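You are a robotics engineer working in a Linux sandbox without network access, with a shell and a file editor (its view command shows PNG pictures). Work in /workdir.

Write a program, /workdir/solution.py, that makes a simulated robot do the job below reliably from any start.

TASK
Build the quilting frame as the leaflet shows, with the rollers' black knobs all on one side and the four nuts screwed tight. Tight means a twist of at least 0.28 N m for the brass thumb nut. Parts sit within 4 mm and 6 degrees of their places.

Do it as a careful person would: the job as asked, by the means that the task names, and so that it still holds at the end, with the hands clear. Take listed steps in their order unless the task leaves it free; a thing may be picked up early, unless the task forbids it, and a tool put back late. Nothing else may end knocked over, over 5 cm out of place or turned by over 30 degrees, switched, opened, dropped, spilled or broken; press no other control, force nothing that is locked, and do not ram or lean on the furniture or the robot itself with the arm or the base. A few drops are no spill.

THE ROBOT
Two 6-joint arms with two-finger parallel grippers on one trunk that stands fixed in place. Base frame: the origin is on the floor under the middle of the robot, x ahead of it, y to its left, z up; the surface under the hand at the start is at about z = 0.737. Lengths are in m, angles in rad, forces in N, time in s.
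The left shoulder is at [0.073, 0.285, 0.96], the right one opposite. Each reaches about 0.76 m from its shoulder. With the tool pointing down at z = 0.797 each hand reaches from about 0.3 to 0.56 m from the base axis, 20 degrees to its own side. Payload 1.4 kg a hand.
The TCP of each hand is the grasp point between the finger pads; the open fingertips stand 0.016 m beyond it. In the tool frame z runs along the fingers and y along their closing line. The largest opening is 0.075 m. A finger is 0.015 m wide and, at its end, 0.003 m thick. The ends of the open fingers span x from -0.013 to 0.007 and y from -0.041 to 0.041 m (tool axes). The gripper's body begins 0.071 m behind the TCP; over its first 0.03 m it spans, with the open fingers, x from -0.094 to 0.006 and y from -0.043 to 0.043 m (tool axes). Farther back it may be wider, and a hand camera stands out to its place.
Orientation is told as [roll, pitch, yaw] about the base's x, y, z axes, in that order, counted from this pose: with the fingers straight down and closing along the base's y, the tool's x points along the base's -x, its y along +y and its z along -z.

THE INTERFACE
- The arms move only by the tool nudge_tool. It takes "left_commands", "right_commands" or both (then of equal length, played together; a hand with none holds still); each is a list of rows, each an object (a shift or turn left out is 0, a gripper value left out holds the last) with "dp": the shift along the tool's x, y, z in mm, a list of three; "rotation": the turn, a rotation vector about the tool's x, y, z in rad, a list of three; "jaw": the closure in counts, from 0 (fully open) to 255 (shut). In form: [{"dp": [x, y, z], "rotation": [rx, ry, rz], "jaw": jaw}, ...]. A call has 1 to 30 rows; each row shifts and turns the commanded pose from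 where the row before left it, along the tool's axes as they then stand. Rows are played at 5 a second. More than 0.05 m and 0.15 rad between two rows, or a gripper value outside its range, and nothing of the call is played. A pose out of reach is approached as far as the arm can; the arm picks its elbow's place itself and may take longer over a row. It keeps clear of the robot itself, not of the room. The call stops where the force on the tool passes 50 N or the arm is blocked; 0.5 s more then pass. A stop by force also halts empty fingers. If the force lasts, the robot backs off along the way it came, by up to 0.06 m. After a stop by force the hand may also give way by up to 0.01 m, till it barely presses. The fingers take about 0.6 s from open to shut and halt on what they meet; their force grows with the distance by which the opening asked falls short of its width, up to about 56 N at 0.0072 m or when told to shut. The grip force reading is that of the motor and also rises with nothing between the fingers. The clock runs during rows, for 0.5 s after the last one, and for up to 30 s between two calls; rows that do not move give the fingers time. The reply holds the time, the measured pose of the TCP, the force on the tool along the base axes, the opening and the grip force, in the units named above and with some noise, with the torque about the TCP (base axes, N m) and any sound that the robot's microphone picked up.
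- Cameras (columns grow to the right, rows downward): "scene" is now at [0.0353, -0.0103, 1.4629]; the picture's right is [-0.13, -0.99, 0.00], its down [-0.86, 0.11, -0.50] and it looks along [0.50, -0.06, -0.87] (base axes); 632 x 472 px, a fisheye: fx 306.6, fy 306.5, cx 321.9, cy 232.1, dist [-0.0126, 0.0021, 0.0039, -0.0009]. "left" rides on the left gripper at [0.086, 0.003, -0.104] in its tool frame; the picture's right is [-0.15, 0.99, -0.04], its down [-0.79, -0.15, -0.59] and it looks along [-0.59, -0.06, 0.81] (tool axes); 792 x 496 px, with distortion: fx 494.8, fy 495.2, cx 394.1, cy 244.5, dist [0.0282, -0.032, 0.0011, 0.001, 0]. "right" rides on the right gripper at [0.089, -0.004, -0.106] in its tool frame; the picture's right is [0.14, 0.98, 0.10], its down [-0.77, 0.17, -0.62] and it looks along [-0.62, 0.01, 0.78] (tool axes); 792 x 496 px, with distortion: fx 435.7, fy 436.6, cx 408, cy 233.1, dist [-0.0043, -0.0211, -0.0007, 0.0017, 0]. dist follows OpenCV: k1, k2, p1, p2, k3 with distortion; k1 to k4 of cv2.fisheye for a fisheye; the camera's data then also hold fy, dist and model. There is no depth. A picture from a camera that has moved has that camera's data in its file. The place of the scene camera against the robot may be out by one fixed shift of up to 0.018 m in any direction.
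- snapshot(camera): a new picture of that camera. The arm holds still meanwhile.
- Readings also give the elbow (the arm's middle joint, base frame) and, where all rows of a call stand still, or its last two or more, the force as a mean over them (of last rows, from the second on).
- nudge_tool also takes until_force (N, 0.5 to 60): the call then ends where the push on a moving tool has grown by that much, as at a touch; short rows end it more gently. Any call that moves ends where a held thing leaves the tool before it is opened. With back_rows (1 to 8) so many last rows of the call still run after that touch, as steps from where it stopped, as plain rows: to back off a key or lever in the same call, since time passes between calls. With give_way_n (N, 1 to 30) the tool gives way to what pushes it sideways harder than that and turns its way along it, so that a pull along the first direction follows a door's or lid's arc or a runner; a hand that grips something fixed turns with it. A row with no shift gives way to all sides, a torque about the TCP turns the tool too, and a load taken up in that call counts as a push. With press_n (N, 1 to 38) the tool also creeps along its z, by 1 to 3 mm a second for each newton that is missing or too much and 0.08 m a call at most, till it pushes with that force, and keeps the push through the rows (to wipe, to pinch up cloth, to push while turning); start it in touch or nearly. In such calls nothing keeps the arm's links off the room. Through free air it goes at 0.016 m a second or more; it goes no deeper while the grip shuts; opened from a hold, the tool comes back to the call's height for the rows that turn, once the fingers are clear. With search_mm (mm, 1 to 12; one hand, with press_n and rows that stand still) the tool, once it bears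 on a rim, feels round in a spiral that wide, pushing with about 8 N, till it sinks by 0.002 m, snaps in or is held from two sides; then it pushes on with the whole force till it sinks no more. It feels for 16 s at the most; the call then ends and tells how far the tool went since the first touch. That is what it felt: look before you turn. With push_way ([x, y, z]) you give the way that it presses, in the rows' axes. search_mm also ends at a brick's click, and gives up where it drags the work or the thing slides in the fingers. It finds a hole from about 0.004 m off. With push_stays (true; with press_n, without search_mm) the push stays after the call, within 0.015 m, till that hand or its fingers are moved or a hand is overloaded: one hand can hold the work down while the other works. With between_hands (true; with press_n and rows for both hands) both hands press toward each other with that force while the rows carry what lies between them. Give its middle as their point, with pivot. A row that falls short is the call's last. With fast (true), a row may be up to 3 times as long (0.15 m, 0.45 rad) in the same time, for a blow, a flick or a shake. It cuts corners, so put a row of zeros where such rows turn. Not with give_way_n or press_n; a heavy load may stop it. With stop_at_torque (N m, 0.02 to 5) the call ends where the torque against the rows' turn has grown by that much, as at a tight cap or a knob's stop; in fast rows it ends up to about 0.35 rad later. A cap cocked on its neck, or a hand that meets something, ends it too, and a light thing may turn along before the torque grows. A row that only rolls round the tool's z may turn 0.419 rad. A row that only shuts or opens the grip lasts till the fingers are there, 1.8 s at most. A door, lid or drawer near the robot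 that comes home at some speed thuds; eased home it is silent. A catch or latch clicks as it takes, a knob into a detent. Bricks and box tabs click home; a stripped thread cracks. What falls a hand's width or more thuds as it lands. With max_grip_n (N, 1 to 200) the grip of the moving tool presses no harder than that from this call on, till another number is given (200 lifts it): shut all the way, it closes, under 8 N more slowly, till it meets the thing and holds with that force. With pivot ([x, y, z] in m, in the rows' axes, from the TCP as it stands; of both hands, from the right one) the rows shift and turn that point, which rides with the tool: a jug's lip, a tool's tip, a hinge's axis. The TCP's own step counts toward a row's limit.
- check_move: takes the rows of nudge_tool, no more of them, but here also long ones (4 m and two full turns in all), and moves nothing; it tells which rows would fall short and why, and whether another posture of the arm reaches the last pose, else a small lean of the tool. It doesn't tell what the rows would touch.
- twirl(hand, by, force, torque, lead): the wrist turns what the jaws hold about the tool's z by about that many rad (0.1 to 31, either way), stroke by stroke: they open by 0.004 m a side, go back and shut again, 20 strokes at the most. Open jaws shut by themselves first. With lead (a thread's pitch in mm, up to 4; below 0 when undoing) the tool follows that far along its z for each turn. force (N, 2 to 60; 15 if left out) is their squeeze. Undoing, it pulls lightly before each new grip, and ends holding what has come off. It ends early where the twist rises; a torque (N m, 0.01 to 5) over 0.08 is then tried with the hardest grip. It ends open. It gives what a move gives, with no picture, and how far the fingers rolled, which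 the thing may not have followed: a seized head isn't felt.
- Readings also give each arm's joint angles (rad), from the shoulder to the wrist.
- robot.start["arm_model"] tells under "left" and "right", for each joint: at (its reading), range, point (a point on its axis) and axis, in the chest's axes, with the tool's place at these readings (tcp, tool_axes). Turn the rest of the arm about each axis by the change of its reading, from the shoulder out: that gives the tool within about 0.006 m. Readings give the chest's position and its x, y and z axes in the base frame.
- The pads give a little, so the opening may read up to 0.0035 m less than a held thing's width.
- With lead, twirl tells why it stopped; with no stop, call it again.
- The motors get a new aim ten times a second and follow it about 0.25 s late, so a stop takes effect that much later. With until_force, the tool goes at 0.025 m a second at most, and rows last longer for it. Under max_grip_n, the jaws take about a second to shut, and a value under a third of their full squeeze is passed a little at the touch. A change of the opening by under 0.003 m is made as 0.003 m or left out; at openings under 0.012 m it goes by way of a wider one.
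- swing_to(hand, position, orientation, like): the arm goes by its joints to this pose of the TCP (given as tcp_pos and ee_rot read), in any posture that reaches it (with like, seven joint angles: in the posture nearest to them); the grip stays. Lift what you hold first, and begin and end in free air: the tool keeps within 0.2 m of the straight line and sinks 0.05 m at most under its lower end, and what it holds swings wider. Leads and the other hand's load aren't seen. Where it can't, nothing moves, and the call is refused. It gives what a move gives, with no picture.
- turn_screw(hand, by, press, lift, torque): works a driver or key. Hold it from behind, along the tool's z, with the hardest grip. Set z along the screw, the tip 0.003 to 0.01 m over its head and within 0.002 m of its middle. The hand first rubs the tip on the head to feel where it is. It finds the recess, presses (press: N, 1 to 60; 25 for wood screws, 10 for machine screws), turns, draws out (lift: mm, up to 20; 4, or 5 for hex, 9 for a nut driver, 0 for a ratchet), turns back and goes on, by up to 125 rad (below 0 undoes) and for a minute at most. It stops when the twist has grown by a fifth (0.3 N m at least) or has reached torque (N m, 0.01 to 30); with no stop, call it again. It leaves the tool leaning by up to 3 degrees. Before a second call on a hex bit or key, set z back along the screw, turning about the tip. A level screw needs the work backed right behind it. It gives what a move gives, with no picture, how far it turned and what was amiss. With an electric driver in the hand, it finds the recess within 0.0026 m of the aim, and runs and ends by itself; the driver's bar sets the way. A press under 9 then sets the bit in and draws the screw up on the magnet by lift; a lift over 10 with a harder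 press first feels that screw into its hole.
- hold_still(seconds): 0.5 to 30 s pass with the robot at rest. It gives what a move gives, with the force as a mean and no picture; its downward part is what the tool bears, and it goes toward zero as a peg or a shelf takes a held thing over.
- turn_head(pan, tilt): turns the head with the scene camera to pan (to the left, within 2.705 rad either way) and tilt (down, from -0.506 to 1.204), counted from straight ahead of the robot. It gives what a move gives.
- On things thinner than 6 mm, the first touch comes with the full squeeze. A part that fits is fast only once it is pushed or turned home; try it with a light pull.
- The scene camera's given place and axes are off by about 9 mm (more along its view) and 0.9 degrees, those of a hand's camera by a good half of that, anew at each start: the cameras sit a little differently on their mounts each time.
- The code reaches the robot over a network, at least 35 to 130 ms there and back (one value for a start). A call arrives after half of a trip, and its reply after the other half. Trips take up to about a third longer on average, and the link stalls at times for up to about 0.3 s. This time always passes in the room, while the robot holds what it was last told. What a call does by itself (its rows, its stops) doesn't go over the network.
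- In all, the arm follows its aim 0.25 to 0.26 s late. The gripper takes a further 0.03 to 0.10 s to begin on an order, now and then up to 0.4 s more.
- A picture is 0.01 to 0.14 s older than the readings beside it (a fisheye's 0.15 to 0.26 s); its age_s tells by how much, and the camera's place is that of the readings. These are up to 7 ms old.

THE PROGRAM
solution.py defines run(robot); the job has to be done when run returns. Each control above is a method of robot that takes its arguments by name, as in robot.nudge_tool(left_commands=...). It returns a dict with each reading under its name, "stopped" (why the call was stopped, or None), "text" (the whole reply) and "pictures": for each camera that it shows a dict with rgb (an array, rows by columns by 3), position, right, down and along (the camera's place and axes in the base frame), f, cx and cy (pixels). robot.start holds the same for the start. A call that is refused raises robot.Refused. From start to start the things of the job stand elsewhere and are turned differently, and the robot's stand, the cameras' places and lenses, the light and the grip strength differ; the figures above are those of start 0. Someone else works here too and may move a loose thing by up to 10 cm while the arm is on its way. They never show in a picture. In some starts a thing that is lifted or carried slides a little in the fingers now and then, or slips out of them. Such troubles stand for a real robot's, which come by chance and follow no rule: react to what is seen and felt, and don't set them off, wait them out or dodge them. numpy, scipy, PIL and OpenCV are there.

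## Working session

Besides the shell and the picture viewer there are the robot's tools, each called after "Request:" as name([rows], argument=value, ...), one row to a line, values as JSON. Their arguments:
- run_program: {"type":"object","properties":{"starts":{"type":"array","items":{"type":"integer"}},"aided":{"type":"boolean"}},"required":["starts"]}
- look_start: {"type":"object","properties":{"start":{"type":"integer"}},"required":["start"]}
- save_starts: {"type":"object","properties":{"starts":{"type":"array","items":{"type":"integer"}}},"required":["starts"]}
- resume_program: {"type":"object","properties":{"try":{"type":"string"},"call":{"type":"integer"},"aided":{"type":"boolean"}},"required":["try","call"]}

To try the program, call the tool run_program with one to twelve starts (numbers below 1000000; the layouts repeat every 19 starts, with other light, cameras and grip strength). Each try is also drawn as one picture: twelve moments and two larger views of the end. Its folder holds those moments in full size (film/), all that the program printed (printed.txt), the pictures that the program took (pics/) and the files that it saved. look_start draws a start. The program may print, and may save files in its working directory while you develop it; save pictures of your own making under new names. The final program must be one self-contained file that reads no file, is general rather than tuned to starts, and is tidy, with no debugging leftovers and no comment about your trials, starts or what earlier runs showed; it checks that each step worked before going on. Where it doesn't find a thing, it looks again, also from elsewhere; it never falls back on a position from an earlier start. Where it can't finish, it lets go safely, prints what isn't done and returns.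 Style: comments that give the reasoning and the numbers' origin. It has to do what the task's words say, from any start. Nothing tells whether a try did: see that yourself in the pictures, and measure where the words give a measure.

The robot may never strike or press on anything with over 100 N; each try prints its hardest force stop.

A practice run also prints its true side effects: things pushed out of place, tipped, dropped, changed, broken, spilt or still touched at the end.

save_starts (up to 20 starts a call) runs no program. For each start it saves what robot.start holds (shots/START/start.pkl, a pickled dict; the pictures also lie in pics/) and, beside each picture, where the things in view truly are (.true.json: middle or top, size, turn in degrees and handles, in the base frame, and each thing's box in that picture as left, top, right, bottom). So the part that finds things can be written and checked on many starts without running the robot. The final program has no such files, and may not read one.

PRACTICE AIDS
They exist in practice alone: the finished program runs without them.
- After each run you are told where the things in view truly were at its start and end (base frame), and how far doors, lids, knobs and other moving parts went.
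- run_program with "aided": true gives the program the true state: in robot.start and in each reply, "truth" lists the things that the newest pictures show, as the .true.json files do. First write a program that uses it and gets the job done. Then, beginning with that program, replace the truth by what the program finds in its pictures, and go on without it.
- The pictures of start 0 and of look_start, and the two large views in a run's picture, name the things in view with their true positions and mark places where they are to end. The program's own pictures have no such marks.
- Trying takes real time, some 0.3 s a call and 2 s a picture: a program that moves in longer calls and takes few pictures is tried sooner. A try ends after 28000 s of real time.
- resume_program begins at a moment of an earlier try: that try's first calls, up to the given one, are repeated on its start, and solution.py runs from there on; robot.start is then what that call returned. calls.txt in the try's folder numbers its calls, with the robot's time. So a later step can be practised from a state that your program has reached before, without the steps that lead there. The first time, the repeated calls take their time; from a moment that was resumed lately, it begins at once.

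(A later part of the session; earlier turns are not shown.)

```bash
cd /workdir && sed -n 1,380p src/g_job.py
```

```text
def frame_places(base):
    """The leaflet's steps.  Within a step the far places come first: the hand then never has
    to reach over what it has built."""
    def place(kind, x, y, z, entry, supports=(), yaw=0.0):
        return Place(kind, base, flat(np.array([x, y, z]) * MM, yaw), entry, supports)

    sides, rail_top = (SOCKET_Y, -SOCKET_Y), LEG_BODY + RAIL_HEIGHT
    legs = [place('leg', x, y, 0, TENON) for x in (SOCKET_X, -SOCKET_X) for y in sides]
    rails = [place('rail', 0, y, LEG_BODY + RAIL_HEIGHT / 2, STUD, legs[i::2]) for i, y in enumerate(sides)]
    rollers = [place('roller', k * NOTCH_PITCH, 0, rail_top - NOTCH_DEPTH + AXLE / 2, 19, rails, -np.pi / 2)
               for k in (1, 0, -1)]
    keepers = [place('keeper', 0, y, rail_top + KEEPER_HEIGHT / 2, STUD - RAIL_HEIGHT, legs[i::2])
               for i, y in enumerate(sides)]
    nuts = [place('nut', *leg.relative[:2, 3] / MM, LEG_BODY + STUD + NUT_HEIGHT / 2 - NUT_ENTRY, NUT_ENTRY, [leg])
            for leg in legs]
    return legs + rails + rollers + keepers + nuts


def holder_places(board):
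    """Where the legs and the rollers wait."""
    return ([Place('leg', board, flat(np.array([k * RACK_PITCH, RACK_Y, RACK_HEIGHT]) * MM)) for k in np.arange(-1.5, 2)]
            + [Place('roller', board, flat(np.array([CRADLE_X, CRADLE_Y + k * CRADLE_PITCH, CRADLE_AXIS]) * MM))
               for k in (-1, 0, 1)])


# How many degrees short of lying upright, or on its side, a part may be let go and still fall
# that way: some 12 to 20 less than its section's tipping angle.
SHORT_OF_FLAT = dict(keeper=[46], rail=[22, 32], nut=[45, 10])
TWIST = .4  # N m: the 0.28 that is asked, and enough to spare for the reading's error


class Lowering:
    """Brings a held part down into its place.  The wrist is far too soft to slide a part that
    bears on a rim, so after a miss the part is lifted and aimed anew."""
    HOVER = .003  # over a rim: heights are known to about 1 mm, and corrections err by as much

    def __init__(self, world, arm, place, symmetry, look):
        self.world, self.arm, self.part, self.look = world, arm, arm.held, look
        self.place, self.symmetry, self.entry = place, symmetry, place.entry * world.mm
        self.end = -EZ * TENON * world.mm * (place.kind == 'leg')  # the point that has to fit
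        self.holes = np.outer([-1, 1], EX) * SOCKET_X * world.mm * (place.kind in BARS and place.entry > 0)
        self.rim, self.first_held = self.entry, self.part.relative

    def seat(self):
        return self.world.where(self.place) @ self.symmetry

    def above(self, height):
        """The hand's pose with the part so high over its seat."""
        return shifted(self.seat() @ inverse(self.part.relative), height * EZ)

    def height(self):
        """Over the seat; of a bar at the higher hole, as one hole may take and the other miss."""
        M = self.arm.true_pose(self.arm.q) @ self.part.relative
        return (apply(M, self.holes) - apply(self.seat(), self.holes))[:, 2].max()

    def swing(self):
        """How the part's end moves for each radian of the shoulder."""
        return self.arm.jacobian(self.arm.q, apply(self.part.relative, self.end))[:3, 1]

    def aim(self, aside):
        """Hover where the shoulder alone will bring the end to the middle of its opening."""
        yaw = dict(leg=15, nut=200).get(self.part.kind, 6)
        for _ in range(3):
            self.look()
            before, slant = self.arm.q, self.swing() / self.swing()[2]
            self.arm.settle(shifted(self.above(self.rim), aside + self.HOVER * slant), apply(self.part.relative, self.end),
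                            (.5, .5, 1.3, 20, 20, yaw), 5, slant)
            if self.arm.q is before:
                break

    def dip(self, height):
        """Down by the shoulder alone: friction keeps the other joints exactly where they are,
        whereas a straight move strays by a millimetre or two."""
        step = np.eye(6)[1] * (height - self.height()) / self.swing()[2]
        self.arm.follow([self.arm.q + step / 2, self.arm.q + step], 0 * EZ)
        print('      dip', round(self.height() * 1000, 1))

    def lower(self):
        """Straight down in stages, till the part stays behind."""
        while True:
            goal = max(self.height() - .009, -.003)
            self.arm.move(self.above(goal), .004, -EZ * bool(self.entry))
            print('      lower', round(goal * 1000, 1), round(self.height() * 1000, 1))
            if goal == -.003 or self.height() > goal + .005:
                return

    def wiggle(self, radius, push):
        """A push with a small spiral and some twisting slips a part off a rounded edge."""
        M, path = self.above(self.height()), []
        for i, share in enumerate([*np.linspace(0, 1, 21), .6, .2, 0]):
            offset = share * radius * turn(i * np.pi / 4 * EZ)[:, 0]
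            twist = share * 10 * radius * np.sin(i * 1.2) * EZ
            path.append(self.arm.reach(shifted(turned(M, twist, self.seat()[:3, 3]), offset), .01))
        self.arm.follow([q for q in path if q is not None] or [self.arm.q], -push * EZ)
        print('      wiggled', round(self.height() * 1000, 1))

    def insert(self, attempts):
        """Returns whether the part got home, or so near that it will fall the rest of the way."""
        home = np.clip(self.entry / 4, .002, .005) + .002 * self.holes.any()
        for attempt in attempts:
            if self.rim < self.entry:  # it is in, but binds
                self.wiggle(.004, 4)
            else:
                # A picture can be a millimetre out, so later tries go round the aim.
                aside = turn(2.4 * attempt * EZ)[:, 0] * (attempt > 1) * (.5 + attempt / 10) * MM
                self.arm.move(self.above(self.rim + self.HOVER + MM), .004, 0 * EZ if attempt else None)
                self.aim(aside)
                self.dip(self.rim - .005)
                if self.height() > max(self.rim - .004, home):
                    self.wiggle(.004, 3)
            if self.height() < min(self.rim, self.entry - .003):
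                self.lower()
            self.look(loaded=True)
            print('      seen', round(self.height() * 1000, 1))
            if self.height() < home:
                return True
            self.rim = self.height() if self.height() < self.entry - .004 else max(self.height(), self.entry)
            self.world.loosen(self.world.base, spread(.5, 0, 0, .2))
            if norm(difference(self.part.relative, self.first_held)[3:]) > 12 * DEG:
                break  # it has swung between the pads so far that the hand's way must be planned anew
        return False


class Screwing:
    """Turns a nut with the fingers: the hand swings round the stud, opens and swings back.
    The robot's own twirl would need the hand upright, which the far studs do not allow."""

    def __init__(self, world, planner, place):
        self.world, self.planner, self.place, self.nut = world, planner, place, place.part
        self.arm, self.tilt, self.first, self.last = planner.strokes(self.nut, self.seat())
        self.middle = self.yaw = (self.first + self.last) / 2
        self.unseen = np.inf  # how far the nut has been turned since the last picture

    def seat(self):
        return shifted(self.world.where(self.place), -THREAD * self.world.mm * EZ)

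    def gap(self):
        return (self.nut.pose - self.seat())[2, 3]

    def hold(self, yaw):
        return self.planner.nut_grip(self.nut.pose, yaw, self.tilt)

    def swing(self, yaw, force=None):
        """Round the stud to a yaw; returns the torque that is read about the vertical."""
        yaws = np.linspace(self.yaw, yaw, int(abs(yaw - self.yaw) / .125) + 2)[1:]
        path = [self.arm.reach(self.hold(y), .01) for y in yaws]
        if any(q is None for q in path):
            raise Trouble('a nut has got out of reach')
        self.arm.follow(path, force)
        self.yaw = yaw
        return self.arm.value('moment')[2]

    def grasp(self, yaw, force):
        w, arm = self.world, self.arm
        self.swing(yaw)
        for _ in range(3):
            if self.unseen > 150 * DEG:
                w.loosen(w.base, spread(.4, 0, 0, .1))  # it creeps on the mat
                w.look(arm)
                self.unseen = 0.0
            arm.settle(self.hold(yaw), PADS, (1.8, 1.8, 1.8, 40, 40, 80), tries=3)
            arm.jaws(0, force)
            if -.004 < arm.opening - NUT_DIAMETER * w.mm < .002:
                return
            arm.jaws(NUT_OPENING)
            self.unseen = np.inf
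        raise Trouble('the grip missed a nut on its stud')

    def stroke(self, push):
        """The gentle grip lets the pads slide before they drag the frame, and at the seat.  There
        they roll off the nut after 70 degrees or more, so the last millimetre's strokes are shorter."""
        lead = PITCH * MM / (2 * np.pi)
        angle = min(self.first - self.last, 60 * DEG + max(0, self.gap() - .9 * MM) / lead)
        self.grasp(self.middle + angle / 2, 12)
        try:
            self.swing(self.middle - angle / 2, -push * EZ)
        finally:
            if self.arm.opening < .015 and self.gap() < .002:  # they did roll off, so it is at its seat
                self.world.put(self.nut, self.world.base, self.seat(), spread(.35, .15, .05, 0))
        self.arm.jaws(NUT_OPENING)
        self.unseen += angle
        sunk = lead * angle
        self.nut.relative = shifted(self.nut.relative, -EZ * np.clip(self.gap(), 0, sunk))
        self.world.loosen(self.nut, spread(0, .4 * sunk / MM, 0, 0))
        self.world.refresh()
        return sunk

    def tighten(self, force):
        """A short, firm stroke in steps of 5 degrees, each of which adds about 0.07 N m.  Returns
        the twist reached: the torque read, less the joints' friction as felt with open jaws."""
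        yaws = self.middle + np.arange(25, -26, -5) * DEG
        yaws = yaws[(yaws < self.first + DEG) & (yaws > self.last - DEG)]
        self.swing(yaws[0])
        friction = np.median([self.swing(yaw) for yaw in yaws[2::2]])
        self.unseen = np.inf
        self.grasp(yaws[0], force)
        twists = [0.0]
        for yaw in yaws[1:]:
            twists.append(self.swing(yaw, 0 * EZ) - friction)
            if sorted(twists)[-2] > TWIST:  # twice, as one reading may be a stray
                break
        print('      twist', force, round(friction, 2), np.round(twists, 2).tolist(), 'gap', round(self.gap() * 1000, 1))
        self.arm.follow([self.arm.q], 0 * EZ)
        self.arm.jaws(NUT_OPENING)
        return sorted(twists)[-2]

    def run_down(self):
        """Gently to the seat, and one stroke more."""
        left = self.gap()
        for i in itertools.count():
            seated = self.gap() < .3 * MM or left < -1.5 * MM
            left -= self.stroke(3 if i < 2 else 1)  # a push of 3 N starts the thread
            print('      stroke', i, round(self.gap() * 1000, 1), round(left * 1000, 1))
            if seated:
                break
        if self.gap() > .002:
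            raise Trouble('a nut is stuck above its seat')

    def make_tight(self):
        for force in (40, 200, 200):
            twist = self.tighten(force)
            if twist > TWIST:
                break
            if twist < TWIST / 3:  # not at the seat yet
                for _ in range(3):
                    self.stroke(1)
        if twist < TWIST - .05:
            raise Trouble(f'a nut took a twist of only {twist:.2f} N m')
        if self.gap() > .002:
            raise Trouble('a nut is stuck above its seat')
        self.place.tight = True


class Builder:
    """The job itself.  Each step looks before it acts, and checks what came of it."""

    def __init__(self, robot):
        self.link = Link(robot)
        self.world = World(self.link)
        self.places, self.holders = frame_places(self.world.base), holder_places(self.world.board)
        self.finder, self.planner = Finder(self.world, self.holders + self.places), Planner(self.world)
        self.grip = self.watcher = None

    # --- getting about
    def park(self, arm):
        """Out to the side, where the arm hides nothing from the head camera.  Not with a part,
        which would fall to the floor if it slipped there."""
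        w, goal = self.world, tool_pose([.25, .5 * arm.side, .99], .8 * arm.side)
        if not arm.held and norm(arm.pose[:3, 3] - goal[:3, 3]) > .04:
            blind = w.board.relative is None  # at the start the hands are above everything
            arm.follow(self.planner.eased(arm, [arm.q, arm.reach(goal)]) if blind else self.planner.way(arm, goal))
            arm.anchor()  # rows are relative, so their small errors add up
            w.refresh()

    def travel(self, arm, goal):
        self.watcher = None
        self.world.refresh()
        self.park(self.world.other(arm))
        arm.follow(self.planner.way(arm, goal))
        self.world.refresh()

    def rise(self, arm, height, step=.008):
        """Straight up; where the arm is too short for that, up and back along the fingers."""
        start = arm.true_pose(arm.q)
        for share in (0, .3, .7):
            path = arm.line(shifted(start, height * unit(EZ - share * 3 * start[:3, 2])), step)
            if path:
                break
        arm.follow(path or self.planner.eased(arm, [arm.q, self.planner.raised(arm, arm.q, start, start[2, 3] + height, 0)]))
        self.world.refresh()

    def sight(self, point, stances):
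        """Bring a hand to the best of some stances (cost, arm, yaw from its heading, tilt, camera's
        height over the board) that shows a point below the fingertips.  Returns its arm, or None."""
        w, options = self.world, []
        for cost, arm, yaw, tilt, height in stances:
            out = point[:2] - arm.foot
            M = tool_pose(0 * EZ, np.arctan2(out[1], out[0]) + yaw, tilt)
            ray = M[:3, :3] @ [-.44, 0, .9]
            eye = point + ray / ray[2] * (w.board.pose[2, 3] + height - point[2])
            M = shifted(M, eye - apply(M, arm.camera[:3, 3]))
            hidden = cast(w.known() + [DECK_SCREEN], eye, [point - eye])[0][0] < .88
            options.append((cost + self.planner.strain(arm, M, 0) + 2 * hidden, arm, M))
        for cost, arm, M in sorted(options, key=by_cost):
            if cost < np.inf:
                self.park(w.other(arm))
                if self.planner.hand_gap(arm, arm.reach(M), M, .075) > .02:
                    with contextlib.suppress(NoWay):
                        self.travel(arm, M)
                        if arm.opening < .07:
                            arm.jaws(.075)
                        return arm
        return None

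    def view(self, point, suspects=None, swing=0.0, arms=None):
        """Look down at a point with a free hand's camera; with the head's if none gets there."""
        arm = self.sight(point, [((yaw - swing) ** 2 / 2 + tilt + 2 * norm(point[:2] - arm.foot), arm, yaw, tilt, .32)
                                 for arm in arms or self.world.arms if not arm.held
                                 for yaw in np.arange(-1.2, 1.3, .4) for tilt in (-.15, .1, .35)])
        return self.world.look(arm, suspects) if arm else self.overview(suspects)

    def watch(self, holder):
        """A hand's own camera cannot tell how a long part has swung toward it between the pads.
        So let the other hand look along the closing line; returns its arm, or None."""
        arm, point = self.world.other(holder), holder.held.pose[:3, 3]
        out, line = point[:2] - arm.foot, holder.pose[:2, 1] * np.sign(holder.pose[1, 1] * holder.side)
        best = np.arctan2(line[1], line[0]) - np.arctan2(out[1], out[0])
        level = point[2] - self.world.board.pose[2, 3]
        return self.sight(point, [(2 * off ** 2 + 4 * height + tilt, arm, best + off, tilt, level + height)
                                  for off in np.arange(-.9, 1, .15) for tilt in (.4, .55, .7) for height in (.15, .19, .23)])

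    def stand_back(self):
        """Both arms out of the way, so that what is planned next does not depend on them."""
        for arm in sorted(self.world.arms, key=lambda arm: arm is not self.watcher):
            self.park(arm)
        self.watcher = None
        self.planner.memo.clear()

    def overview(self, suspects=None):
        self.stand_back()
        return self.world.look(None, suspects)

    # --- finding
    def survey(self):
        """Find the board, then what stands in its holders, then the loose parts."""
        w = self.world
        self.stand_back()
        for pan, tilt in ((0, 1.05), (.3, .95), (-.3, .95), (0, 1.2)):
            self.link.call('turn_head', pan=pan, tilt=tilt)
            picture = w.snapshot()
            if self.finder.board(picture):
                break
        else:
            raise Trouble('the project board is not to be seen')
        for leg, hole in zip(w.missing('leg'), self.holders):
            w.put(leg, w.board, w.where(hole), spread(.6, .3, .2, 2))
        for arm, y in itertools.product(w.arms[::-1], (.1, .33)):
            picture = self.view(apply(w.board.pose, [0, y * arm.side, 0]), arms=[arm])
        self.finder.seated(picture, 'roller')
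        # A part that stays unknown may be bumped into, or have another laid on it.
        for swing in (0, .6, -.6):
            self.seek([kind for kind in ('keeper', 'rail', 'nut', 'roller') if w.missing(kind)], 1, swing, tumbled=['roller'])

    def loose(self, kind):
        return [b for b in self.world.known(kind) if all(place.part is not b for place in self.places)]

    def seek(self, kinds, spare, swing=0.0, **options):
        """The head camera is too coarse to tell how a part lies: it only shows where to look
        with a hand.  spare: how many spots to try beyond the number of parts that are missing."""
        w, picture = self.world, self.overview() if kinds else None
        for kind, spots in [(kind, self.finder.proposals(picture, kind)) for kind in kinds]:
            tried, count = [], len(w.missing(kind)) + spare
            for point, _ in spots:
                fresh = all(norm(point - other) > .06 for other in tried) and not self.finder.explained(point)
                if fresh and w.missing(kind) and len(tried) < count:
                    self.finder.parts(self.view(point, swing=swing), **options)
                    tried.append(point)

    def search(self, kind):
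        """Look till a part of this kind is at hand: where the head camera suggests, then all
        over the work area, beginning where one was last seen or else behind the leg rack."""
        w = self.world
        last = next((b.pose[:2, 3] for b in w.missing(kind) if b.pose[2, 3]), apply(w.board.pose, [0, -.48, 0])[:2])
        spots = apply(w.board.pose, [[x, y, 0] for x in (0, -.18, .16) for y in np.arange(-.48, .5, .16)])
        spots = sorted([np.r_[last, spots[0, 2]], *spots], key=lambda spot: norm(spot[:2] - last))
        for swing, count, proof in ((0, 1, PROOF), (.7, 1, PROOF), (-.7, None, .7 * PROOF), (.4, None, .4 * PROOF)):
            for spot in [None, *spots[:count]]:
                # The first round is also for a part that is not needed yet, but may be in the way.
                if not w.missing(kind) or self.loose(kind) and swing:
                    return
                if spot is None:
                    self.seek([kind], 1 if self.loose(kind) else 3, swing, proof=proof, tumbled=[kind])
                else:
                    self.finder.parts(self.view(spot, swing=swing), proof, [kind])

    def confirm(self, part, seek):
        """Raise unless a part showed in the last picture, or does from elsewhere within seek of
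        where it is believed; it then counts as missing."""
        if part.match < GOOD_MATCH:
            self.view(part.pose[:3, 3], {self.world.base: SHOVE, part: seek}, swing=.4)
```

```bash
cd /workdir && sed -n 381,760p src/g_job.py
```

```text
        if part.match < GOOD_MATCH - .05 and part.seen > 8:
            self.world.forget(part)
            raise Trouble(f'a {part.kind} is not where it was expected')

    # --- taking and putting
    def choose(self, place):
        """Which part to take how, and where to: its place, or a spot for a change of grip.  Empty if
        there is no way.  What lies on the base goes first, before the frame is built over it."""
        parts = self.loose(place.kind)
        if not parts:
            raise Trouble(f'no {place.kind} is to be seen')
        self.stand_back()
        urgent = [part for part in parts if part.parent is self.world.base]
        return self.cheapest(urgent, place) or self.cheapest([part for part in parts if part not in urgent], place)

    def cheapest(self, parts, place):
        planner, goal = self.planner, self.world.where(place)[:3, 3]
        parts = sorted(parts, key=lambda b: norm(b.pose[:3, 3] - goal))
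        best = (np.inf,)
        for part in parts:
            # A part that lies farther off is better kept for a place nearer to it.
            detour = 4 * (norm(part.pose[:3, 3] - goal) - norm(parts[0].pose[:3, 3] - goal))
            plan = planner.transfer(part, place, best[0] - detour) if best[0] > .5 else None
            if plan:
                best = (plan[0] + detour, *plan[1:], place, part)
        for part in parts:
            if best[0] > 2:
                plan = planner.relay(part, place, self.relay_spots(part, place), best[0] - 1)
                best = (*plan, part) if plan else best
        return best[1:]

    def relay_spots(self, part, place):
        """Where a part can wait for a new grip: a leg in a free socket, a keeper bar on the rollers,
        anything on the mat.  What lies on a wrong face is also tipped over by a quarter turn."""
        w, spots = self.world, []
        upward = abs(part.pose[2, 2]) if part.kind == 'keeper' else 1 if part.kind == 'roller' else part.pose[2, 2]
        roll = np.arccos(round(.7 * upward))
        if part.kind == 'leg':
            spots += [Place('leg', w.base, p.relative, p.entry) for p in self.places[3::-1] if not p.part and p is not place]
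        if part.kind == 'keeper':
            height = LEG_BODY + RAIL_HEIGHT - NOTCH_DEPTH + (AXLE + ROLLER_DIAMETER + KEEPER_HEIGHT) / 2
            spots.append(Place('keeper', w.base, flat([0, 0, height * MM])))
        arms = [min(w.arms, key=lambda arm: norm(arm.foot - M[:2, 3])) for M in (part.pose, w.where(place))]
        ways = [] if part.kind == 'leg' and not roll else [(arms, roll, 0 * EX)]
        if roll and part.kind != 'leg':
            ways.insert(0, (arms[:1], roll - np.pi / 2, SHORT_OF_FLAT[part.kind][int(roll > 2)] * DEG * EX))
        if part.parent in w.arms and ways:  # if it has swung between the pads, it can go down end first
            ways += [([part.parent], roll, k * turn_of(self.grip.relative @ part.relative)) for k in (1, -1)]
        for way in ways:
            spots += itertools.islice(self.planner.free_spots(part, *way), 24 if roll else 10)
        return spots

    def shove(self, part):
        """Slide a part to where it can be gripped; False if that cannot be done."""
        w, plan = self.world, self.planner.shove(part)
        if not plan:
            return False
        _, arm, M, shift, notch = plan
        print('TAKE shove', part.kind, plan[0], arm.name, np.arccos(-M[2, 2]) / DEG, shift * 1000, notch)
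        relative = inverse(part.pose) @ M
        arm.jaws(0, 12)
        self.approach(part, arm, relative, (.012, .004))
        arm.settle(shifted(part.pose @ relative, notch * .004 * EZ), PADS, (2, 2, 1.5, 40, 40, 40), tries=3)
        for goal in (part.pose @ relative, shifted(part.pose @ relative, shift)):
            arm.move(goal, .005, -4 * EZ if notch else None)
        w.put(part, part.parent, shifted(part.pose, shift), SHOVE)
        w.forget(part)  # it may have turned or stayed behind
        self.rise(arm, .04)
        self.finder.parts(self.view(part.pose[:3, 3]))
        return True

    def approach(self, part, arm, relative, heights):
        """Come down on a pose on a part by way of some heights, looking before each."""
        w = self.world
        self.travel(arm, shifted(part.pose @ relative, .04 * EZ))
        for height in heights:
            before = part.pose
            picture = w.look(arm, {w.base: SHOVE, part: TUMBLE})
            if part.match < GOOD_MATCH - .05 and part.seen > 8:
                w.forget(part)
                raise Trouble(f'a {part.kind} is no longer where it was')
            if height == heights[0]:
                self.finder.review(picture, part)
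            if norm(difference(part.pose, before) * [1, 1, 1, .02, .02, .06]) > .008:
                raise Trouble(f'a {part.kind} has moved')
            goal = shifted(part.pose @ relative, height * EZ)
            if self.planner.hand_gap(arm, arm.q, part.pose @ relative, arm.opening, (part,), wary=False) < -.002:
                raise Trouble(f'there is less room round a {part.kind} than it seemed')
            arm.move(goal, .007)
            if height == heights[0]:
                self.line_up(arm, goal)

    @staticmethod
    def line_up(arm, goal):
        """Before the fingertips go down beside a part: one that lands on it can flick it away."""
        if norm(arm.settle(goal, PADS, (1.6, 1.6, 3, 50, 50, 50), tries=4)[:3]) > .007:
            raise Trouble(f'the {arm.name} hand does not get where it should')

    def take(self, part, arm, grip):
        w = self.world
        arm.jaws(grip.opening)
        self.approach(part, arm, grip.relative, (.016, .004))
        side = 1 if grip.opening - grip.width < .012 else 1.6
        miss = arm.settle(part.pose @ grip.relative, PADS, (side, side, 1, 25, 25, 25), tries=4)
        if norm(miss[:3]) > .005:
            raise Trouble(f'the hand does not get to a {part.kind}')
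        # Shut gently first, so that the part is centred and not flicked away.
        arm.jaws(0, 12)
        arm.jaws(0)
        if not -.004 < arm.opening - grip.width < .002:
            arm.jaws(grip.opening)
            w.forget(part)
            raise Trouble(f'the grip missed a {part.kind}')
        w.refresh()
        w.put(part, arm, self.squared(arm, part, grip), np.array([.8, .4, .8, 8 + 500 * grip.askew, 14, 8]) * 1e-3)
        arm.held, self.grip = part, grip
        self.rise(arm, .025 + (STUD * w.mm if part.pose[2, 3] > w.base.pose[2, 3] + .06 else 0), .005)
        self.check_grip(arm)

    @staticmethod
    def squared(arm, part, grip):
        """A part's pose once the pads have centred it and turned it square to themselves."""
        relative, planned = inverse(arm.pose) @ part.pose, inverse(grip.relative)
        relative = turned(relative, np.cross(relative[:3, :3] @ grip.relative[:3, 1], EY), 0 * EZ)
        relative[1, 3] = planned[1, 3]
        return arm.pose @ relative

    def check_grip(self, arm, loaded=False, suspects=None):
        """See how the part sits in the fingers now."""
        if arm.opening < self.grip.width / 2:
            raise Trouble(f'a {arm.held.kind} slipped out of the fingers')
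        self.world.loosen(arm.held, SLIP / 12)
        for camera in filter(None, (self.watcher, arm)):
            slips = {} if self.watcher and camera is arm else {arm.held: SLIP}
            self.world.look(camera, {**slips, **(suspects or {})}, loaded and camera is arm)

    def put(self, arm, place):
        """Bring the held part over its place, lower it in, let go and see how it sits."""
        w, part = self.world, arm.held
        symmetry = self.planner.best_turn(arm, place, self.grip.opening)
        if symmetry is None:
            raise Trouble(f'a {part.kind} cannot be put down with this grip')
        work = Lowering(w, arm, place, symmetry, functools.partial(self.check_grip, arm))
        self.travel(arm, work.above(work.entry + .016))
        if place.entry and part.kind == 'leg':
            self.watcher = self.watch(arm)
        self.check_grip(arm, suspects={w.base: SHOVE})
        if not place.entry:
            work.lower()
        elif sum((b.match - .4) * b.seen for b in w.family(w.base)) < -3:
            raise Trouble('the base is no longer where it was')
        elif not work.insert([0]):
            if part.kind in BARS:  # a bar hides both studs from its hand's camera
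                self.watcher = self.watch(arm)
            if not work.insert(range(1, 9)):
                self.rise(arm, work.entry + .012 + np.ptp(apply(part.pose, work.holes)[:, 2]) - work.height(), .004)
                raise Trouble(f'a {part.kind} does not go in')
        self.let_go(arm, place)
        self.check_put(arm, part, place, symmetry)

    def let_go(self, arm, place):
        w, part = self.world, arm.held
        arm.follow([arm.q], 0 * EZ)  # takes the load off
        arm.jaws(self.grip.opening)
        arm.held = None
        w.put(part, place.parent, part.pose, TUMBLE)
        w.loosen(w.base, spread(1, 0, 0, .4))
        if place.landing is not place:
            # Out from under the part.  Should it come along on the lower pad, it is tipped off while low.
            arm.move(shifted(arm.pose, -.025 * arm.pose[:3, 2]), .005)
            arm.jaws(self.grip.opening + .006)
            M = arm.true_pose(arm.q)
            M = turned(M, .5 * np.cross(M[:3, 1], unit(M[:3, 1] * [1, 1, 0])), apply(M, PADS))
            if arm.line(M) and self.planner.hand_gap(arm, arm.q, M, arm.opening, (part,)) > 0:
                arm.move(M)
        self.rise(arm, .035)

    def check_put(self, arm, part, place, symmetry):
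        """See whether a part has stayed where it was put; if that is in doubt, also from elsewhere."""
        w, suspects = self.world, {self.world.base: SHOVE, part: TUMBLE}
        deviations = spread(.6, 1.5, .7, 2 * (part.kind == 'leg')) if place.entry else spread(2, .5, 0, 2)
        # What was felt to go home can hardly be elsewhere, even if it shows poorly, dark on dark.
        for second, least in enumerate((GOOD_MATCH, .35 if place.entry else GOOD_MATCH - .05)):
            w.put(part, place.parent, w.where(place.landing) @ symmetry, deviations)
            if second:
                self.view(part.pose[:3, 3], suspects, swing=.4)
            else:
                w.look(arm, suspects)
            there = part.match > least or second and part.seen < 8
            if there and (not place.entry or self.adopt(part, place)):
                return
        if not there:
            w.forget(part)
        raise Trouble(f'a {part.kind} does not sit right' if there else f'a {part.kind} is not where it was put')

    def adopt(self, part, place):
        """Whether a part sits in a place; the seat then tells its pose better than a picture does."""
        M = min(self.planner.goals(place), key=lambda M: norm(difference(part.pose, M)))
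        if part.kind == 'nut':  # it may be anywhere down its thread
            M = shifted(M, np.clip((part.pose - M)[2, 3], -THREAD * MM, 0) * EZ)
        axis = 0 if part.kind == 'roller' else 2
        print('      sits', difference(part.pose, M) * 1000, part.match) if norm((part.pose - M)[:3, 3]) < .03 else 0
        if norm((part.pose - M)[:3, 3]) > .0028 or norm((part.pose - M)[:3, axis]) > 2.5 * DEG:
            return False
        self.world.put(part, place.parent, M, spread(.35, .8 if part.kind == 'nut' else .1, .05, 2 * (part.kind == 'leg')))
        place.part = part
        return True

    # --- the steps
    def fill(self, place):
        for _ in range(5):
            if not self.holder():
                self.search(place.kind)
            if arm := self.holder():
                self.put(arm, self.fitting(arm, [place]) or self.fitting(arm, self.relay_spots(arm.held, place)) or place)
            elif any(self.adopt(part, place) for part in self.loose(place.kind)):
                return
            elif plan := self.choose(place):
                arm, grip, target, part = plan
                print('TAKE', part.kind, self.places.index(place), arm.name, target is place, np.arccos(-(part.pose @ grip.relative)[2, 2]) / DEG, grip.width)
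                self.take(part, arm, grip)
                self.put(arm, target)
            elif not any(self.shove(part) for part in self.loose(place.kind)):
                for part in self.loose(place.kind):  # perhaps they lie otherwise than it seemed
                    self.finder.review(self.view(part.pose[:3, 3], {part: TUMBLE}), part)
                raise Trouble(f'there is no way to get a {place.kind} to its place')
            if place.part:
                return
        raise Trouble(f'a {place.kind} does not get to its place')

    def holder(self):
        return next((arm for arm in self.world.arms if arm.held), None)

    def fitting(self, arm, places):
        """The first of some places at which a hand can put down what it holds."""
        return next((p for p in places if self.planner.best_turn(arm, p, self.grip.opening) is not None), None)

    def screw(self, place, firmly):
        w, nut = self.world, place.part
        for arm in w.arms:
            if norm(arm.pose[:3, 3] - nut.pose[:3, 3]) > .1:
                self.park(arm)
        work = Screwing(w, self.planner, place)
        print('SCREW', work.arm.name, np.array([work.tilt, work.first, work.last]) / DEG, work.gap())
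        work.arm.jaws(NUT_OPENING)
        self.travel(work.arm, shifted(work.hold(work.yaw), .02 * EZ))
        w.look(work.arm, {w.base: SHOVE})
        if nut.match < GOOD_MATCH - .1:
            place.part = None
            self.confirm(nut, spread(0, 4, 0, 0))
            place.part = nut
            self.travel(work.arm, shifted(work.hold(work.yaw), .02 * EZ))
            work.arm.jaws(NUT_OPENING)
        self.line_up(work.arm, shifted(work.hold(work.yaw), .018 * EZ))
        work.arm.move(work.hold(work.yaw), .005)
        if work.gap() > .6 * MM:
            work.run_down()
        if firmly:
            work.make_tight()
        self.rise(work.arm, .035)
        w.loosen(w.base, spread(1, 0, 0, .5))  # a firm twist can turn it a little
        w.look(work.arm, {w.base: SHOVE})

    def fit(self, place, firmly=False):
        if not place.part:
            self.fill(place)
        if place.kind == 'nut' and not place.tight:
            self.screw(place, firmly)

    def prepare(self):
        """A rail that no grip could take straight to its place is first laid ready, while no leg
        stands in the hand's way."""
        w, planner = self.world, self.planner
        places = [place for place in self.places if place.kind == 'rail']
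        self.empty_hands()
        for _ in range(5):
            self.search('rail')
            self.stand_back()
            before = w.save()
            for leg, socket in zip(w.known('leg'), self.places):
                w.put(leg, w.base, w.where(socket), np.zeros(6))
            rails = [rail for rail in w.known('rail') if not any(planner.transfer(rail, place) for place in places)]
            w.restore(before)
            self.stand_back()
            for rail in rails:
                place = places[int(apply(inverse(w.base.pose), rail.pose[:3, 3])[1] < .1)]
                plan = planner.relay(rail, place, self.relay_spots(rail, place), np.inf)
                if plan:
                    print('TAKE early', plan[0], plan[1].name, np.arccos(-(rail.pose @ plan[2].relative)[2, 2]) / DEG, plan[2].width)
                    self.take(rail, *plan[1:3])
                    self.put(plan[1], plan[3])
                if plan or self.shove(rail):
                    break
            else:
                return

    def recover(self):
        """After trouble: note what has fallen, get the hands clear, and see where the base is."""
        w = self.world
        for arm in w.arms:
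            if arm.held and arm.opening < self.grip.width / 2:
                w.forget(arm.held)
                arm.held = None
            if not arm.held and arm.value('grip_force') > 5:  # it stopped while it gripped something
                arm.jaws(arm.opening + .014)
            w.refresh()
            for _ in range(2):
                if self.planner.hand_gap(arm, arm.q, arm.pose, arm.opening, load=arm.held) < .01:
                    self.rise(arm, .035, .005)
        self.overview({w.base: spread(40, 0, 0, 8)})

    def persist(self, step, *arguments):
        """Try a step till it works, eight times at the most."""
        for attempt in itertools.count():
            try:
                if attempt and self.world.known():
                    self.recover()
                return step(*arguments)
            except Trouble as trouble:
                if attempt == 7:
                    raise
                print(f'Trying again, as {trouble}.')

    def build(self):
        """The nuts get their firm twist last, when no loose part is left for the base to turn against."""
        self.persist(self.survey)
        try:
            self.persist(self.prepare)
        except Trouble as trouble:
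            print(f'Going on with a rail not laid ready, as {trouble}.')
            self.persist(self.recover)
            self.persist(self.empty_hands)
        for place in self.places:
            self.persist(self.fit, place)
        for place in self.places[-4:]:
            self.persist(self.fit, place, True)

    def empty_hands(self):
        """Lay down what a hand still holds."""
        w, arm = self.world, self.holder()
        if arm:
            place = next(place for place in self.places if place.kind == arm.held.kind and not place.part)
            spot = self.fitting(arm, self.relay_spots(arm.held, place)[::-1])
            with contextlib.suppress(Trouble):
                if spot:
                    self.put(arm, spot)
        if arm and arm.held:  # no spot suits its grip: straight down onto whatever is there
            while self.planner.hand_gap(arm, arm.q, arm.pose, arm.opening, load=arm.held) > .006:
                arm.move(shifted(arm.pose, -.006 * EZ))
                w.refresh()
            arm.jaws(self.grip.opening)
            w.put(arm.held, w.carrier(arm.held.pose), arm.held.pose, TUMBLE)
            arm.held = None
            self.rise(arm, .04)


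def run(robot):
    builder = Builder(robot)
    try:
        builder.build()
    except Trouble as trouble:
        print(f'Giving up, as {trouble}.')
    try:
        builder.persist(builder.empty_hands)
        builder.persist(builder.stand_back)
    except Trouble as trouble:
        print(f'The hands may not be clear of the work, as {trouble}.')
    left = [f'{place.kind} {"tight" if place.part else "in place"}' for place in builder.places if not place.done]
    print('Not done: ' + ', '.join(left) + '.' if left else 'The frame is built and its four nuts are tight.')
```

```bash
cd /workdir && cat dev/dbg.py && cat dev/mock.py | head -150 && cat dev/sm.sh dev/find5.py dev/ed.py
```

```text
"""Development hooks: logging, overlays, checkpoints. Not part of the final program."""
import sys, os, pickle, time, glob
os.environ.setdefault('OPENBLAS_NUM_THREADS','1')
sys.path.insert(0,'/workdir/dev')
import sol
from sol import *
np.set_printoptions(precision=1,suppress=True,linewidth=170)
NAMES={'frame leg':'leg','notched rail':'rail','quilt roller':'roller','keeper bar':'keeper','brass thumb nut':'nut','frame base':'base','project board':'board'}
class Rec:
    def __init__(s,robot,n0=0):
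        s.robot=robot; s.start=robot.start; s.Refused=robot.Refused; s.n=n0; s.truth=robot.start.get('truth')
        s.f=open('log.pkl','wb'); s.put('start',{},robot.start)
    def put(s,n,k,r):
        r=dict(r); r['pictures']={c:{a:b for a,b in p.items() if a!='rgb'} for c,p in r.get('pictures',{}).items()}
        pickle.dump((n,k,r),s.f); s.f.flush()
    def __getattr__(s,n):
        if n.startswith('__'): raise AttributeError(n)
        def f(**k):
            try: r=getattr(s.robot,n)(**k)
            except s.Refused as e: print('   REFUSED',n,e); raise
            s.n+=1; s.put(n,k,r); s.truth=r.get('truth',s.truth)
            ex=[l for l in r['text'].split('\n') if not l.startswith(('t:','left_','right_','chest','head pan','taken','left joints allow','right joints allow'))]
            if ex or r['stopped']: print('   #%d %s:'%(s.n,n),r['stopped'],'|'.join(ex)[:400])
            return r
        return f
def overlay(w,pic,sc=1):
    scn=w.scenery(pic)
    E=Edges(pic,scn,[b for b in scn if b.kind not in ('arm','robot')])
    im=cv2.resize(pic.rgb[...,::-1].astype(np.uint8),None,fx=sc,fy=sc,interpolation=cv2.INTER_CUBIC)
    if len(E.pixels):
        o,wt=E.candidates(pic,4); _,bel=nearest_edges(o,wt,0*o[:,0],1.2)
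        for p,b in zip(E.pixels,bel): cv2.circle(im,tuple((((p+.5)*sc-.5)*16).round().astype(int)),14,(0,255,0) if b>.4 else (0,0,255),-1,cv2.LINE_AA,4)
    return im[::-1,::-1].copy() if pic.arm else im
def dump(obj,link,f):
    r=link.robot; link.robot=None; b=getattr(obj[0],'builder',None)
    if b: keep=b.finder.newest,b.planner.memo; b.finder.newest,b.planner.memo=(None,None),{}
    try: pickle.dump(obj,open(f,'wb'))
    finally:
        link.robot=r
        if b: b.finder.newest,b.planner.memo=keep
_absorb=World.absorb
SAVE=[True]
def absorb(w,pic,*a,**k):
    n=getattr(w.link.robot,'n',0); name=pic.arm.name if pic.arm else 'scene'; t=time.process_time()
    if SAVE[0]:
        os.makedirs('dbg',exist_ok=True); rgb,tn,bl=pic.rgb,pic.tones,pic.blurs
        pic.rgb=cv2.imencode('.jpg',rgb.astype(np.uint8),[1,98,cv2.IMWRITE_JPEG_SAMPLING_FACTOR,0x111111])[1]; pic.tones=None; pic.blurs={}
        dump((w,pic,a,k),w.link,'dbg/%04d.pkl'%n); pic.rgb,pic.tones,pic.blurs=rgb,tn,bl
    before={b:b.relative for b in w.known()}; h=pic.pose.copy()
    _absorb(w,pic,*a,**k)
    d=difference(pic.pose,h); s=''
    for b in w.known():
        if b.seen>6:
            e=difference(b.relative,before[b]); big=norm(e[:3])>.001 or norm(e[3:])>.017
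            if big or b.match<.65 or isinstance(b.parent,Arm): s+=' %s%d:%.2f/%d'%(b.kind[:3],w.bodies.index(b),b.match,b.seen)+('%s%s'%(e[:3]*1000,e[3:]/DEG) if big else '')
    T=getattr(w.link.robot,'truth',None)
    if T and pic.arm and pic.arm.held: s+=' '+held_error(w,pic.arm.held,T)
    print('  look #%d %s cam %.1fmm %.2fdeg s=%.4f f=%.2f (%.1fs)'%(n,name,norm(d[:3])*1000,norm(d[3:])/DEG,w.scale,pic.arm.fingers.match if pic.arm else 0,time.process_time()-t),s)
    if SAVE[0]: cv2.imwrite('dbg/%04d.jpg'%n,overlay(w,pic),[1,88])
World.absorb=absorb
def loadlook(run,n):
    w,pic,a,k=pickle.load(open(rundir(run)+'/dbg/%04d.pkl'%n,'rb'))
    pic.rgb=cv2.imdecode(pic.rgb,1).astype(np.float32); pic.tones=tones_of(pic.rgb); SAVE[0]=False
    for b in w.bodies: b.solids=SHAPES[b.kind]; b.__dict__.setdefault('marks',(0,0,0))
    for x in w.arms:
        x.fingers.__dict__.setdefault('marks',(0,0,0))
        if not hasattr(x,'leads'): x.leads,x.leads_P=LEADS.ravel(),np.diag(LEADS_SPREAD.ravel()**2)
    return w,pic,a,k
def from_truth(w,things):
    """rough start values from the truth, for experiments"""
    g={}
    for t in things: g.setdefault(NAMES[t['name']],[]).append(t)
    w.scale=g['roller'][0]['size'][0]/.302; yaw=g['roller'][0]['yaw']*DEG
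    r=np.mean([t['centre'] for t in g['roller']],0); l=np.mean([t['centre'] for t in g['leg']],0); c=(r*395+l*338)/733; c[2]=g['nut'][0]['foot_top_z'][0]
    w.put(w.board,None,flat(c,yaw),spread(3,2,0,.7))
    w.put(w.base,w.board,w.on(w.board,flat([.035,0,.02])),spread(1,0,0,.5))
    for k in ('leg','rail','roller','keeper','nut'):
        for b,t in zip([b for b in w.bodies if b.kind==k],g[k]):
            p=np.array(t['centre'])
            if k=='leg': p[2]=c[2]+20*w.mm
            if k=='roller': p=p-turn(EZ*t['yaw']*DEG)[:,0]*4.5*w.mm
            w.put(b,w.board,flat(p,t['yaw']*DEG),spread(2,.5,0,1*(k!='nut')))
def compare(w,truth):
    out=[]
    for t in truth:
        k=NAMES[t['name']]; off={'leg':51,'base':-10,'board':7}.get(k,0)
        ds=[apply(b.pose,[0,0,off*w.mm])-t['centre'] for b in w.known(k)]
        if ds: out.append('%s%s'%(k[:3],min(ds,key=norm)*1000))
    print('  vs truth',*out)
def resume(robot,run,n):
    w,pic,a,k=loadlook(run,n); w.link.robot=Rec(robot,n); w.absorb(pic,*a,**k); SAVE[0]=True
    return w,w.link.robot
OFF={'leg':[0,0,50.8],'base':[0,0,-10],'roller':[4.7,0,0]}
def held_error(w,h,T):
    def err(b):
        c=apply(b.pose,np.array(OFF.get(b.kind,[0,0,0]))*w.mm); ts=[t for t in T if NAMES.get(t['name'])==b.kind]
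        if not ts: return None,None
        t=min(ts,key=lambda t:norm(c-t['centre'])); return (c-t['centre'])*1000,t
    e,t=err(h)
    if t is None: return ''
    refs=sorted([b for b in w.known()[1:] if b is not h],key=lambda b:norm(b.pose[:3,3]-h.pose[:3,3]))[:5]
    r=[x for x in (err(b)[0] for b in refs) if x is not None and norm(x)<15]
    return 'ERR%s tilt %s/%.1f'%(e-(np.mean(r[:3],0) if r else 0),t['tilt'],np.arccos(min(1,abs(h.pose[2,2])))/DEG)
def start(robot):
    b=Builder(Rec(robot)); b.world.builder=b; return b
def again(robot,run,n):
    w,r=resume(robot,run,n); return w.builder
def rundir(run):
    return glob.glob('/workdir/runs/'+(run if isinstance(run,str) else '%03d_*'%run))[0]
def readlog(run):
    f=open(rundir(run)+'/log.pkl','rb'); L=[]
    while True:
        try: L.append(pickle.load(f))
        except EOFError: return L
def truth_at(run,n=None):
    """latest known truth of each thing (by clustering over the replies up to n)"""
    T=[]
    for _,_,r in readlog(run)[:n]:
        for t in r.get('truth') or []:
            if t['name'] in NAMES: T=[u for u in T if u['name']!=t['name'] or norm(np.subtract(u['centre'],t['centre']))>.015]+[t]
    return T
def to_world(w,T):
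    """rigid map from true coordinates to the filter's, by legs and rollers"""
    A,B=[],[]
    for t in T:
        k=NAMES[t['name']]
        if k in ('leg','roller','nut'):
            c=min([apply(b.pose,np.array(OFF.get(k,[0,0,0]))*w.mm) for b in w.known(k)]+[np.zeros(3)],key=lambda c:norm(c-t['centre']))
            if norm(c-t['centre'])<.028: A.append(t['centre']); B.append(c)
    A,B=np.array(A),np.array(B); a,b=A-A.mean(0),B-B.mean(0)
    R=turn(EZ*np.arctan2((a[:,0]*b[:,1]-a[:,1]*b[:,0]).sum(),(a[:,:2]*b[:,:2]).sum()))
    return pose(R,B.mean(0)-R@A.mean(0))
def logged(run):
    """send prints to a file, so that the tool's reply stays short"""
    def f(robot):
        out=sys.stdout; sys.stdout=open('log.txt','w',buffering=1); t=time.time()
        try: run(robot)
        except Exception:
            import traceback; e=traceback.format_exc(); print(e); print('! CRASH',e.strip().split('\n')[-1])
        finally:
            sys.stdout=out
            print(*[l.strip()[:110] for l in open('log.txt') if l.startswith(('Trying','Giving','Not done','The ','!'))][-12:],'real %.0f s, cpu %.0f s'%(time.time()-t,time.process_time()),sep='\n')
    return f
_init=Builder.__init__
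def _binit(s,robot):
    _init(s,robot if isinstance(robot,Rec) else Rec(robot)); s.world.builder=s
Builder.__init__=_binit
"""A crude offline stand-in for the robot, to catch errors in the program's logic."""
import sys; sys.path.insert(0,'/workdir/dev')
from dbg import *
import dbg, plantest
RGB={MAT:(70,92,120),TABLE:(190,185,180),DARK:(104,92,80),LIGHT:(165,152,125),BRASS:(150,135,70),STEEL:(170,190,215),CLOTH:(175,195,200),BLACK:(45,50,60),HOLE:(30,28,25),FINGER:(48,55,60),UNKNOWN:(80,80,90)}
RGB=np.array([RGB[i] for i in range(11)],float)
class Mock:
    class Refused(Exception): pass
    def __init__(s,n,drop=()):
        s.w,T,st=plantest.world(n); w=s.w; s.start=st; s.cams=st['pictures']; s.t=0; s.drop=list(drop); s.lifts=0
        for k in ('rail','keeper'):
            for b,t in zip(w.known(k),[t for t in T if NAMES[t['name']]==k]):
                if t['tilt']>45: w.put(b,w.board,w.rest(k,b.pose@pose(turn(np.pi/2*EX))),np.zeros(6))
        s.q={a:a.zero.copy() for a in w.arms}; s.aim={a:a.home.copy() for a in w.arms}; s.open={a:.075 for a in w.arms}; s.mom={a:0 for a in w.arms}
        s.places=frame_places(w.base); s.on={}; s.grab={a:None for a in w.arms}; s.rays={}
    def reply(s,**k):
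        r=dict(stopped=None,text='t:',t=s.t,**k)
        for a in s.w.arms:
            M=a.chain(s.q[a])[0]; n=a.name+'_'
            r.update({n+'tcp_pos':M[:3,3],n+'ee_rot':Rotation.from_matrix(M[:3,:3]@DOWN).as_euler('xyz'),n+'contact_force':[0,0,0],n+'moment':[0,0,s.mom[a]],n+'grip_width':s.open[a],n+'grip_force':40*bool(s.grab[a]),n+'joint angles':np.insert(s.q[a],2,0)})
        return r
    def go(s,a):
        w=s.w; t=a.solve(s.aim[a]); assert t is not None; y0=yaw_of(a.pose)
        lo,hi=(a.lead_terms(s.q[a],k*np.ones(6))@LEADS.ravel() for k in(1,-1))
        q=np.clip(s.q[a],t-lo,t-hi); a.play=np.clip(a.play+(q-a.q)/BACKLASH,-1,1); s.q[a]=a.q=q; w.refresh(); b=s.grab[a]
        if b in s.on:
            d=(y0-yaw_of(a.pose)+np.pi)%(2*np.pi)-np.pi; seat=(LEG_BODY+RAIL_HEIGHT+KEEPER_HEIGHT+NUT_HEIGHT/2)*MM
            if b.relative[2,3]>seat: b.relative=shifted(b.relative,-EZ*d*PITCH*MM/2/np.pi)
            else: s.on[b]=min(s.on[b]+d,s.force/100+.05); s.mom[a]=s.on[b]
        elif b and s.lifts in s.drop and b.pose[2,3]>w.board.pose[2,3]+.09:
            s.drop.remove(s.lifts); s.grab[a]=None; s.open[a]=0; R=turn(EZ*w.rng.uniform(0,6))@turn(ATTITUDES[b.kind][w.rng.integers(len(ATTITUDES[b.kind]))][0])
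            w.put(b,w.board,w.rest(b.kind,pose(R,apply(w.base.pose,[0,0,.02]))),np.zeros(6)); print('! dropped',b.kind,b.pose[2,2])
    def jaw(s,a,o):
        w=s.w; b=s.grab[a]; s.t+=1
        if b and o>s.open[a]:
            s.grab[a]=None; s.mom[a]=0
            if b not in s.on:
                p=min((p for p in s.places if p.kind==b.kind),key=lambda p:norm((w.where(p)-b.pose)[:3,3]))
                if norm((w.where(p)-b.pose)[:3,3])<.007:
                    M=min((w.where(p)@S for S in symmetries(b.kind)),key=lambda M:norm(difference(M,b.pose))); print('   mock: set',difference(b.pose,M)*1000)
                    w.put(b,w.base,M,np.zeros(6))
                    if b.kind=='nut': s.on[b]=0
                else:
                    up=b.pose[:3,:3]@max([*np.eye(3),*-np.eye(3)],key=lambda e:(b.pose[2,:3]@e)/abs(b.bounds[1]@e))
                    M=turned(b.pose,unit(np.cross(up,EZ))*np.arccos(min(1,up[2])),b.pose[:3,3]) if b.kind not in('leg','roller') else b.pose
                    w.put(b,w.board,M if M[2,3]>w.base.pose[2,3]+.06 else w.rest(b.kind,M),np.zeros(6))
        elif not b and o<s.open[a]:
            hit=lambda b:np.min([[cast([b],apply(a.pose,[x*MM,k*s.open[a]/2,z*MM]),[-k*a.pose[:3,1]])[0][0] for x in(-2,2,6) for z in(8,15)] for k in(1,-1)],1)
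            for b in sorted(w.known()[2:],key=lambda b:hit(b).sum()):
                d=hit(b)
                if d.sum()<s.open[a]-o:
                    s.grab[a]=b; o=s.open[a]-d.sum()-.001
                    if b not in s.on: w.put(b,a,shifted(b.pose,a.pose[:3,1]*(d[0]-d[1])/2),np.zeros(6)); s.lifts+=1
                    break
        elif b: return
        s.open[a]=o
    def nudge_tool(s,left_commands=None,right_commands=None,max_grip_n=None,**k):
        if max_grip_n: s.force=min(max_grip_n,56)
        for a,rows in zip(s.w.arms,(left_commands,right_commands)):
            assert rows is None or 0<len(rows)<=30
            for r in rows or ():
                dp,dr=np.array(r.get('dp',[0,0,0]))*MM,r.get('rotation',[0,0,0]); assert norm(dp)<=.05 and norm(dr)<=.15,(dp,dr)
                s.aim[a]=s.aim[a]@pose(turn(dr),dp); s.go(a); s.t+=.2
                if 'jaw' in r: s.jaw(a,.075*(1-r['jaw']/255))
        s.t+=.6; return s.reply()
    def swing_to(s,hand,position,orientation,like):
        a=s.w.arms[hand=='right']; s.aim[a]=pose(Rotation.from_euler('xyz',orientation).as_matrix()@DOWN,position); s.go(a); return s.reply()
    def turn_head(s,pan,tilt): return s.reply()
    def hold_still(s,seconds): return s.reply()
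    def snapshot(s,camera):
        w=s.w; d=dict(s.cams[camera]); a=None if camera=='scene' else w.arms[camera=='right']
        if a: M=a.chain(a.q)[0]@a.camera; a.fingers.solids=finger_shapes(s.open[a])
        else: M=pose(turn(EY*1.05)@np.array([[0,0,1],[-1,0,0],[0,-1,0]]),d['position'])
        for x in w.arms: x.held=s.grab[x]
        d.update(right=M[:3,0],down=M[:3,1],along=M[:3,2],position=M[:3,3]); p=Picture(d,a); w.aim_camera(p); W,H=p.size; scn=w.scenery(p)
        def shade(px):
            _,o,m,n=cast(scn,p.pose[:3,3],p.rays(px)); return RGB[m]*(.62+.38*n[:,2].clip(0)+.08*n[:,0])[:,None]
        g=np.stack(np.meshgrid(np.arange(0,W,4)+1.5,np.arange(0,H,4)+1.5),-1); im=np.float32(shade(g.reshape(-1,2)).reshape(*g.shape[:2],3))
        e=(cv2.dilate(im,np.ones((3,3)))-cv2.erode(im,np.ones((3,3)))).max(2)>6; im=cv2.resize(im,(W,H),interpolation=0); e=cv2.resize(np.uint8(e),(W,H),interpolation=0)>0
        im[e]=shade(np.argwhere(e)[:,::-1]); d['rgb']=np.uint8((cv2.GaussianBlur(im,(0,0),.8)+w.rng.normal(0,1.5,im.shape)).clip(0,255))
        return dict(stopped=None,text='t:',pictures={camera:d})
if __name__=='__main__':
    n=int(sys.argv[1]); d='/tmp/mock%d'%n; os.system('rm -rf %s; mkdir %s'%(d,d)); os.chdir(d)
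    m=Mock(n,map(int,sys.argv[2:])); logged(sol.run)(m); print('robot time',m.t)
#!/bin/bash
# compact log: one line per TAKE/SCREW
grep -v "^         try" /workdir/runs/$1/log.txt | awk '/^  look/{n=$2; next} /^TAKE|^SCREW/{printf "\n%s %s", n, $0; next} /stroke/{s=$0; next} {if(s!=""){printf ";%s",s; s=""}; printf ";%s %s", ($1=="Trying"?n:""), substr($0,1,110)}' | tr -s ' ' | sed -E 's/([0-9]\.[0-9]{2})[0-9]+/\1/g; s/the commanded pose[^;]*//g; s/Trying again, as/!!/g'; echo
"""find5 RUN:n:kind ...  forget nothing, run parts with tumbled"""
import sys; sys.path.insert(0,'/workdir/dev')
from crop import *
import io,contextlib
for a in sys.argv[1:]:
    run,n,kind=a.split(':'); w,pic=load(run,int(n)); F=Finder(w,holder_places(w.board)+frame_places(w.base)); F.mat_colours=w.builder.finder.mat_colours
    miss=w.missing(kind); t=time.time(); o=io.StringIO()
    with contextlib.redirect_stdout(o): F.parts(pic,PROOF,[kind]) if int(n)>16 else F.seated(pic,kind)
    tries=[(l.split('] [')[1].strip()) for l in o.getvalue().split('\n') if 'try '+kind in l and ', -' not in l.split('] [')[1]]
    print(a,'%.0fs'%(time.time()-t),*tries[:8],'=>',[((b.pose[:3,3]*1000).round().tolist(),round(yaw_of(b.pose)/DEG),round(np.arccos(b.pose[2,2])/DEG)) for b in miss if b.relative is not None])
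import re
def sub(f,a,b,n=1):
    p='/workdir/src/'+f; s=open(p).read()
    assert s.count(a)>=1,(f,a)
    assert n!=1 or s.count(a)==1,(f,a,s.count(a))
    open(p,'w').write(s.replace(a,b))
def between(f,a,b,new):
    p='/workdir/src/'+f; s=open(p).read()
    i=s.index(a); j=s.index(b,i) if b else len(s)
    open(p,'w').write(s[:i]+new+s[j:])
```

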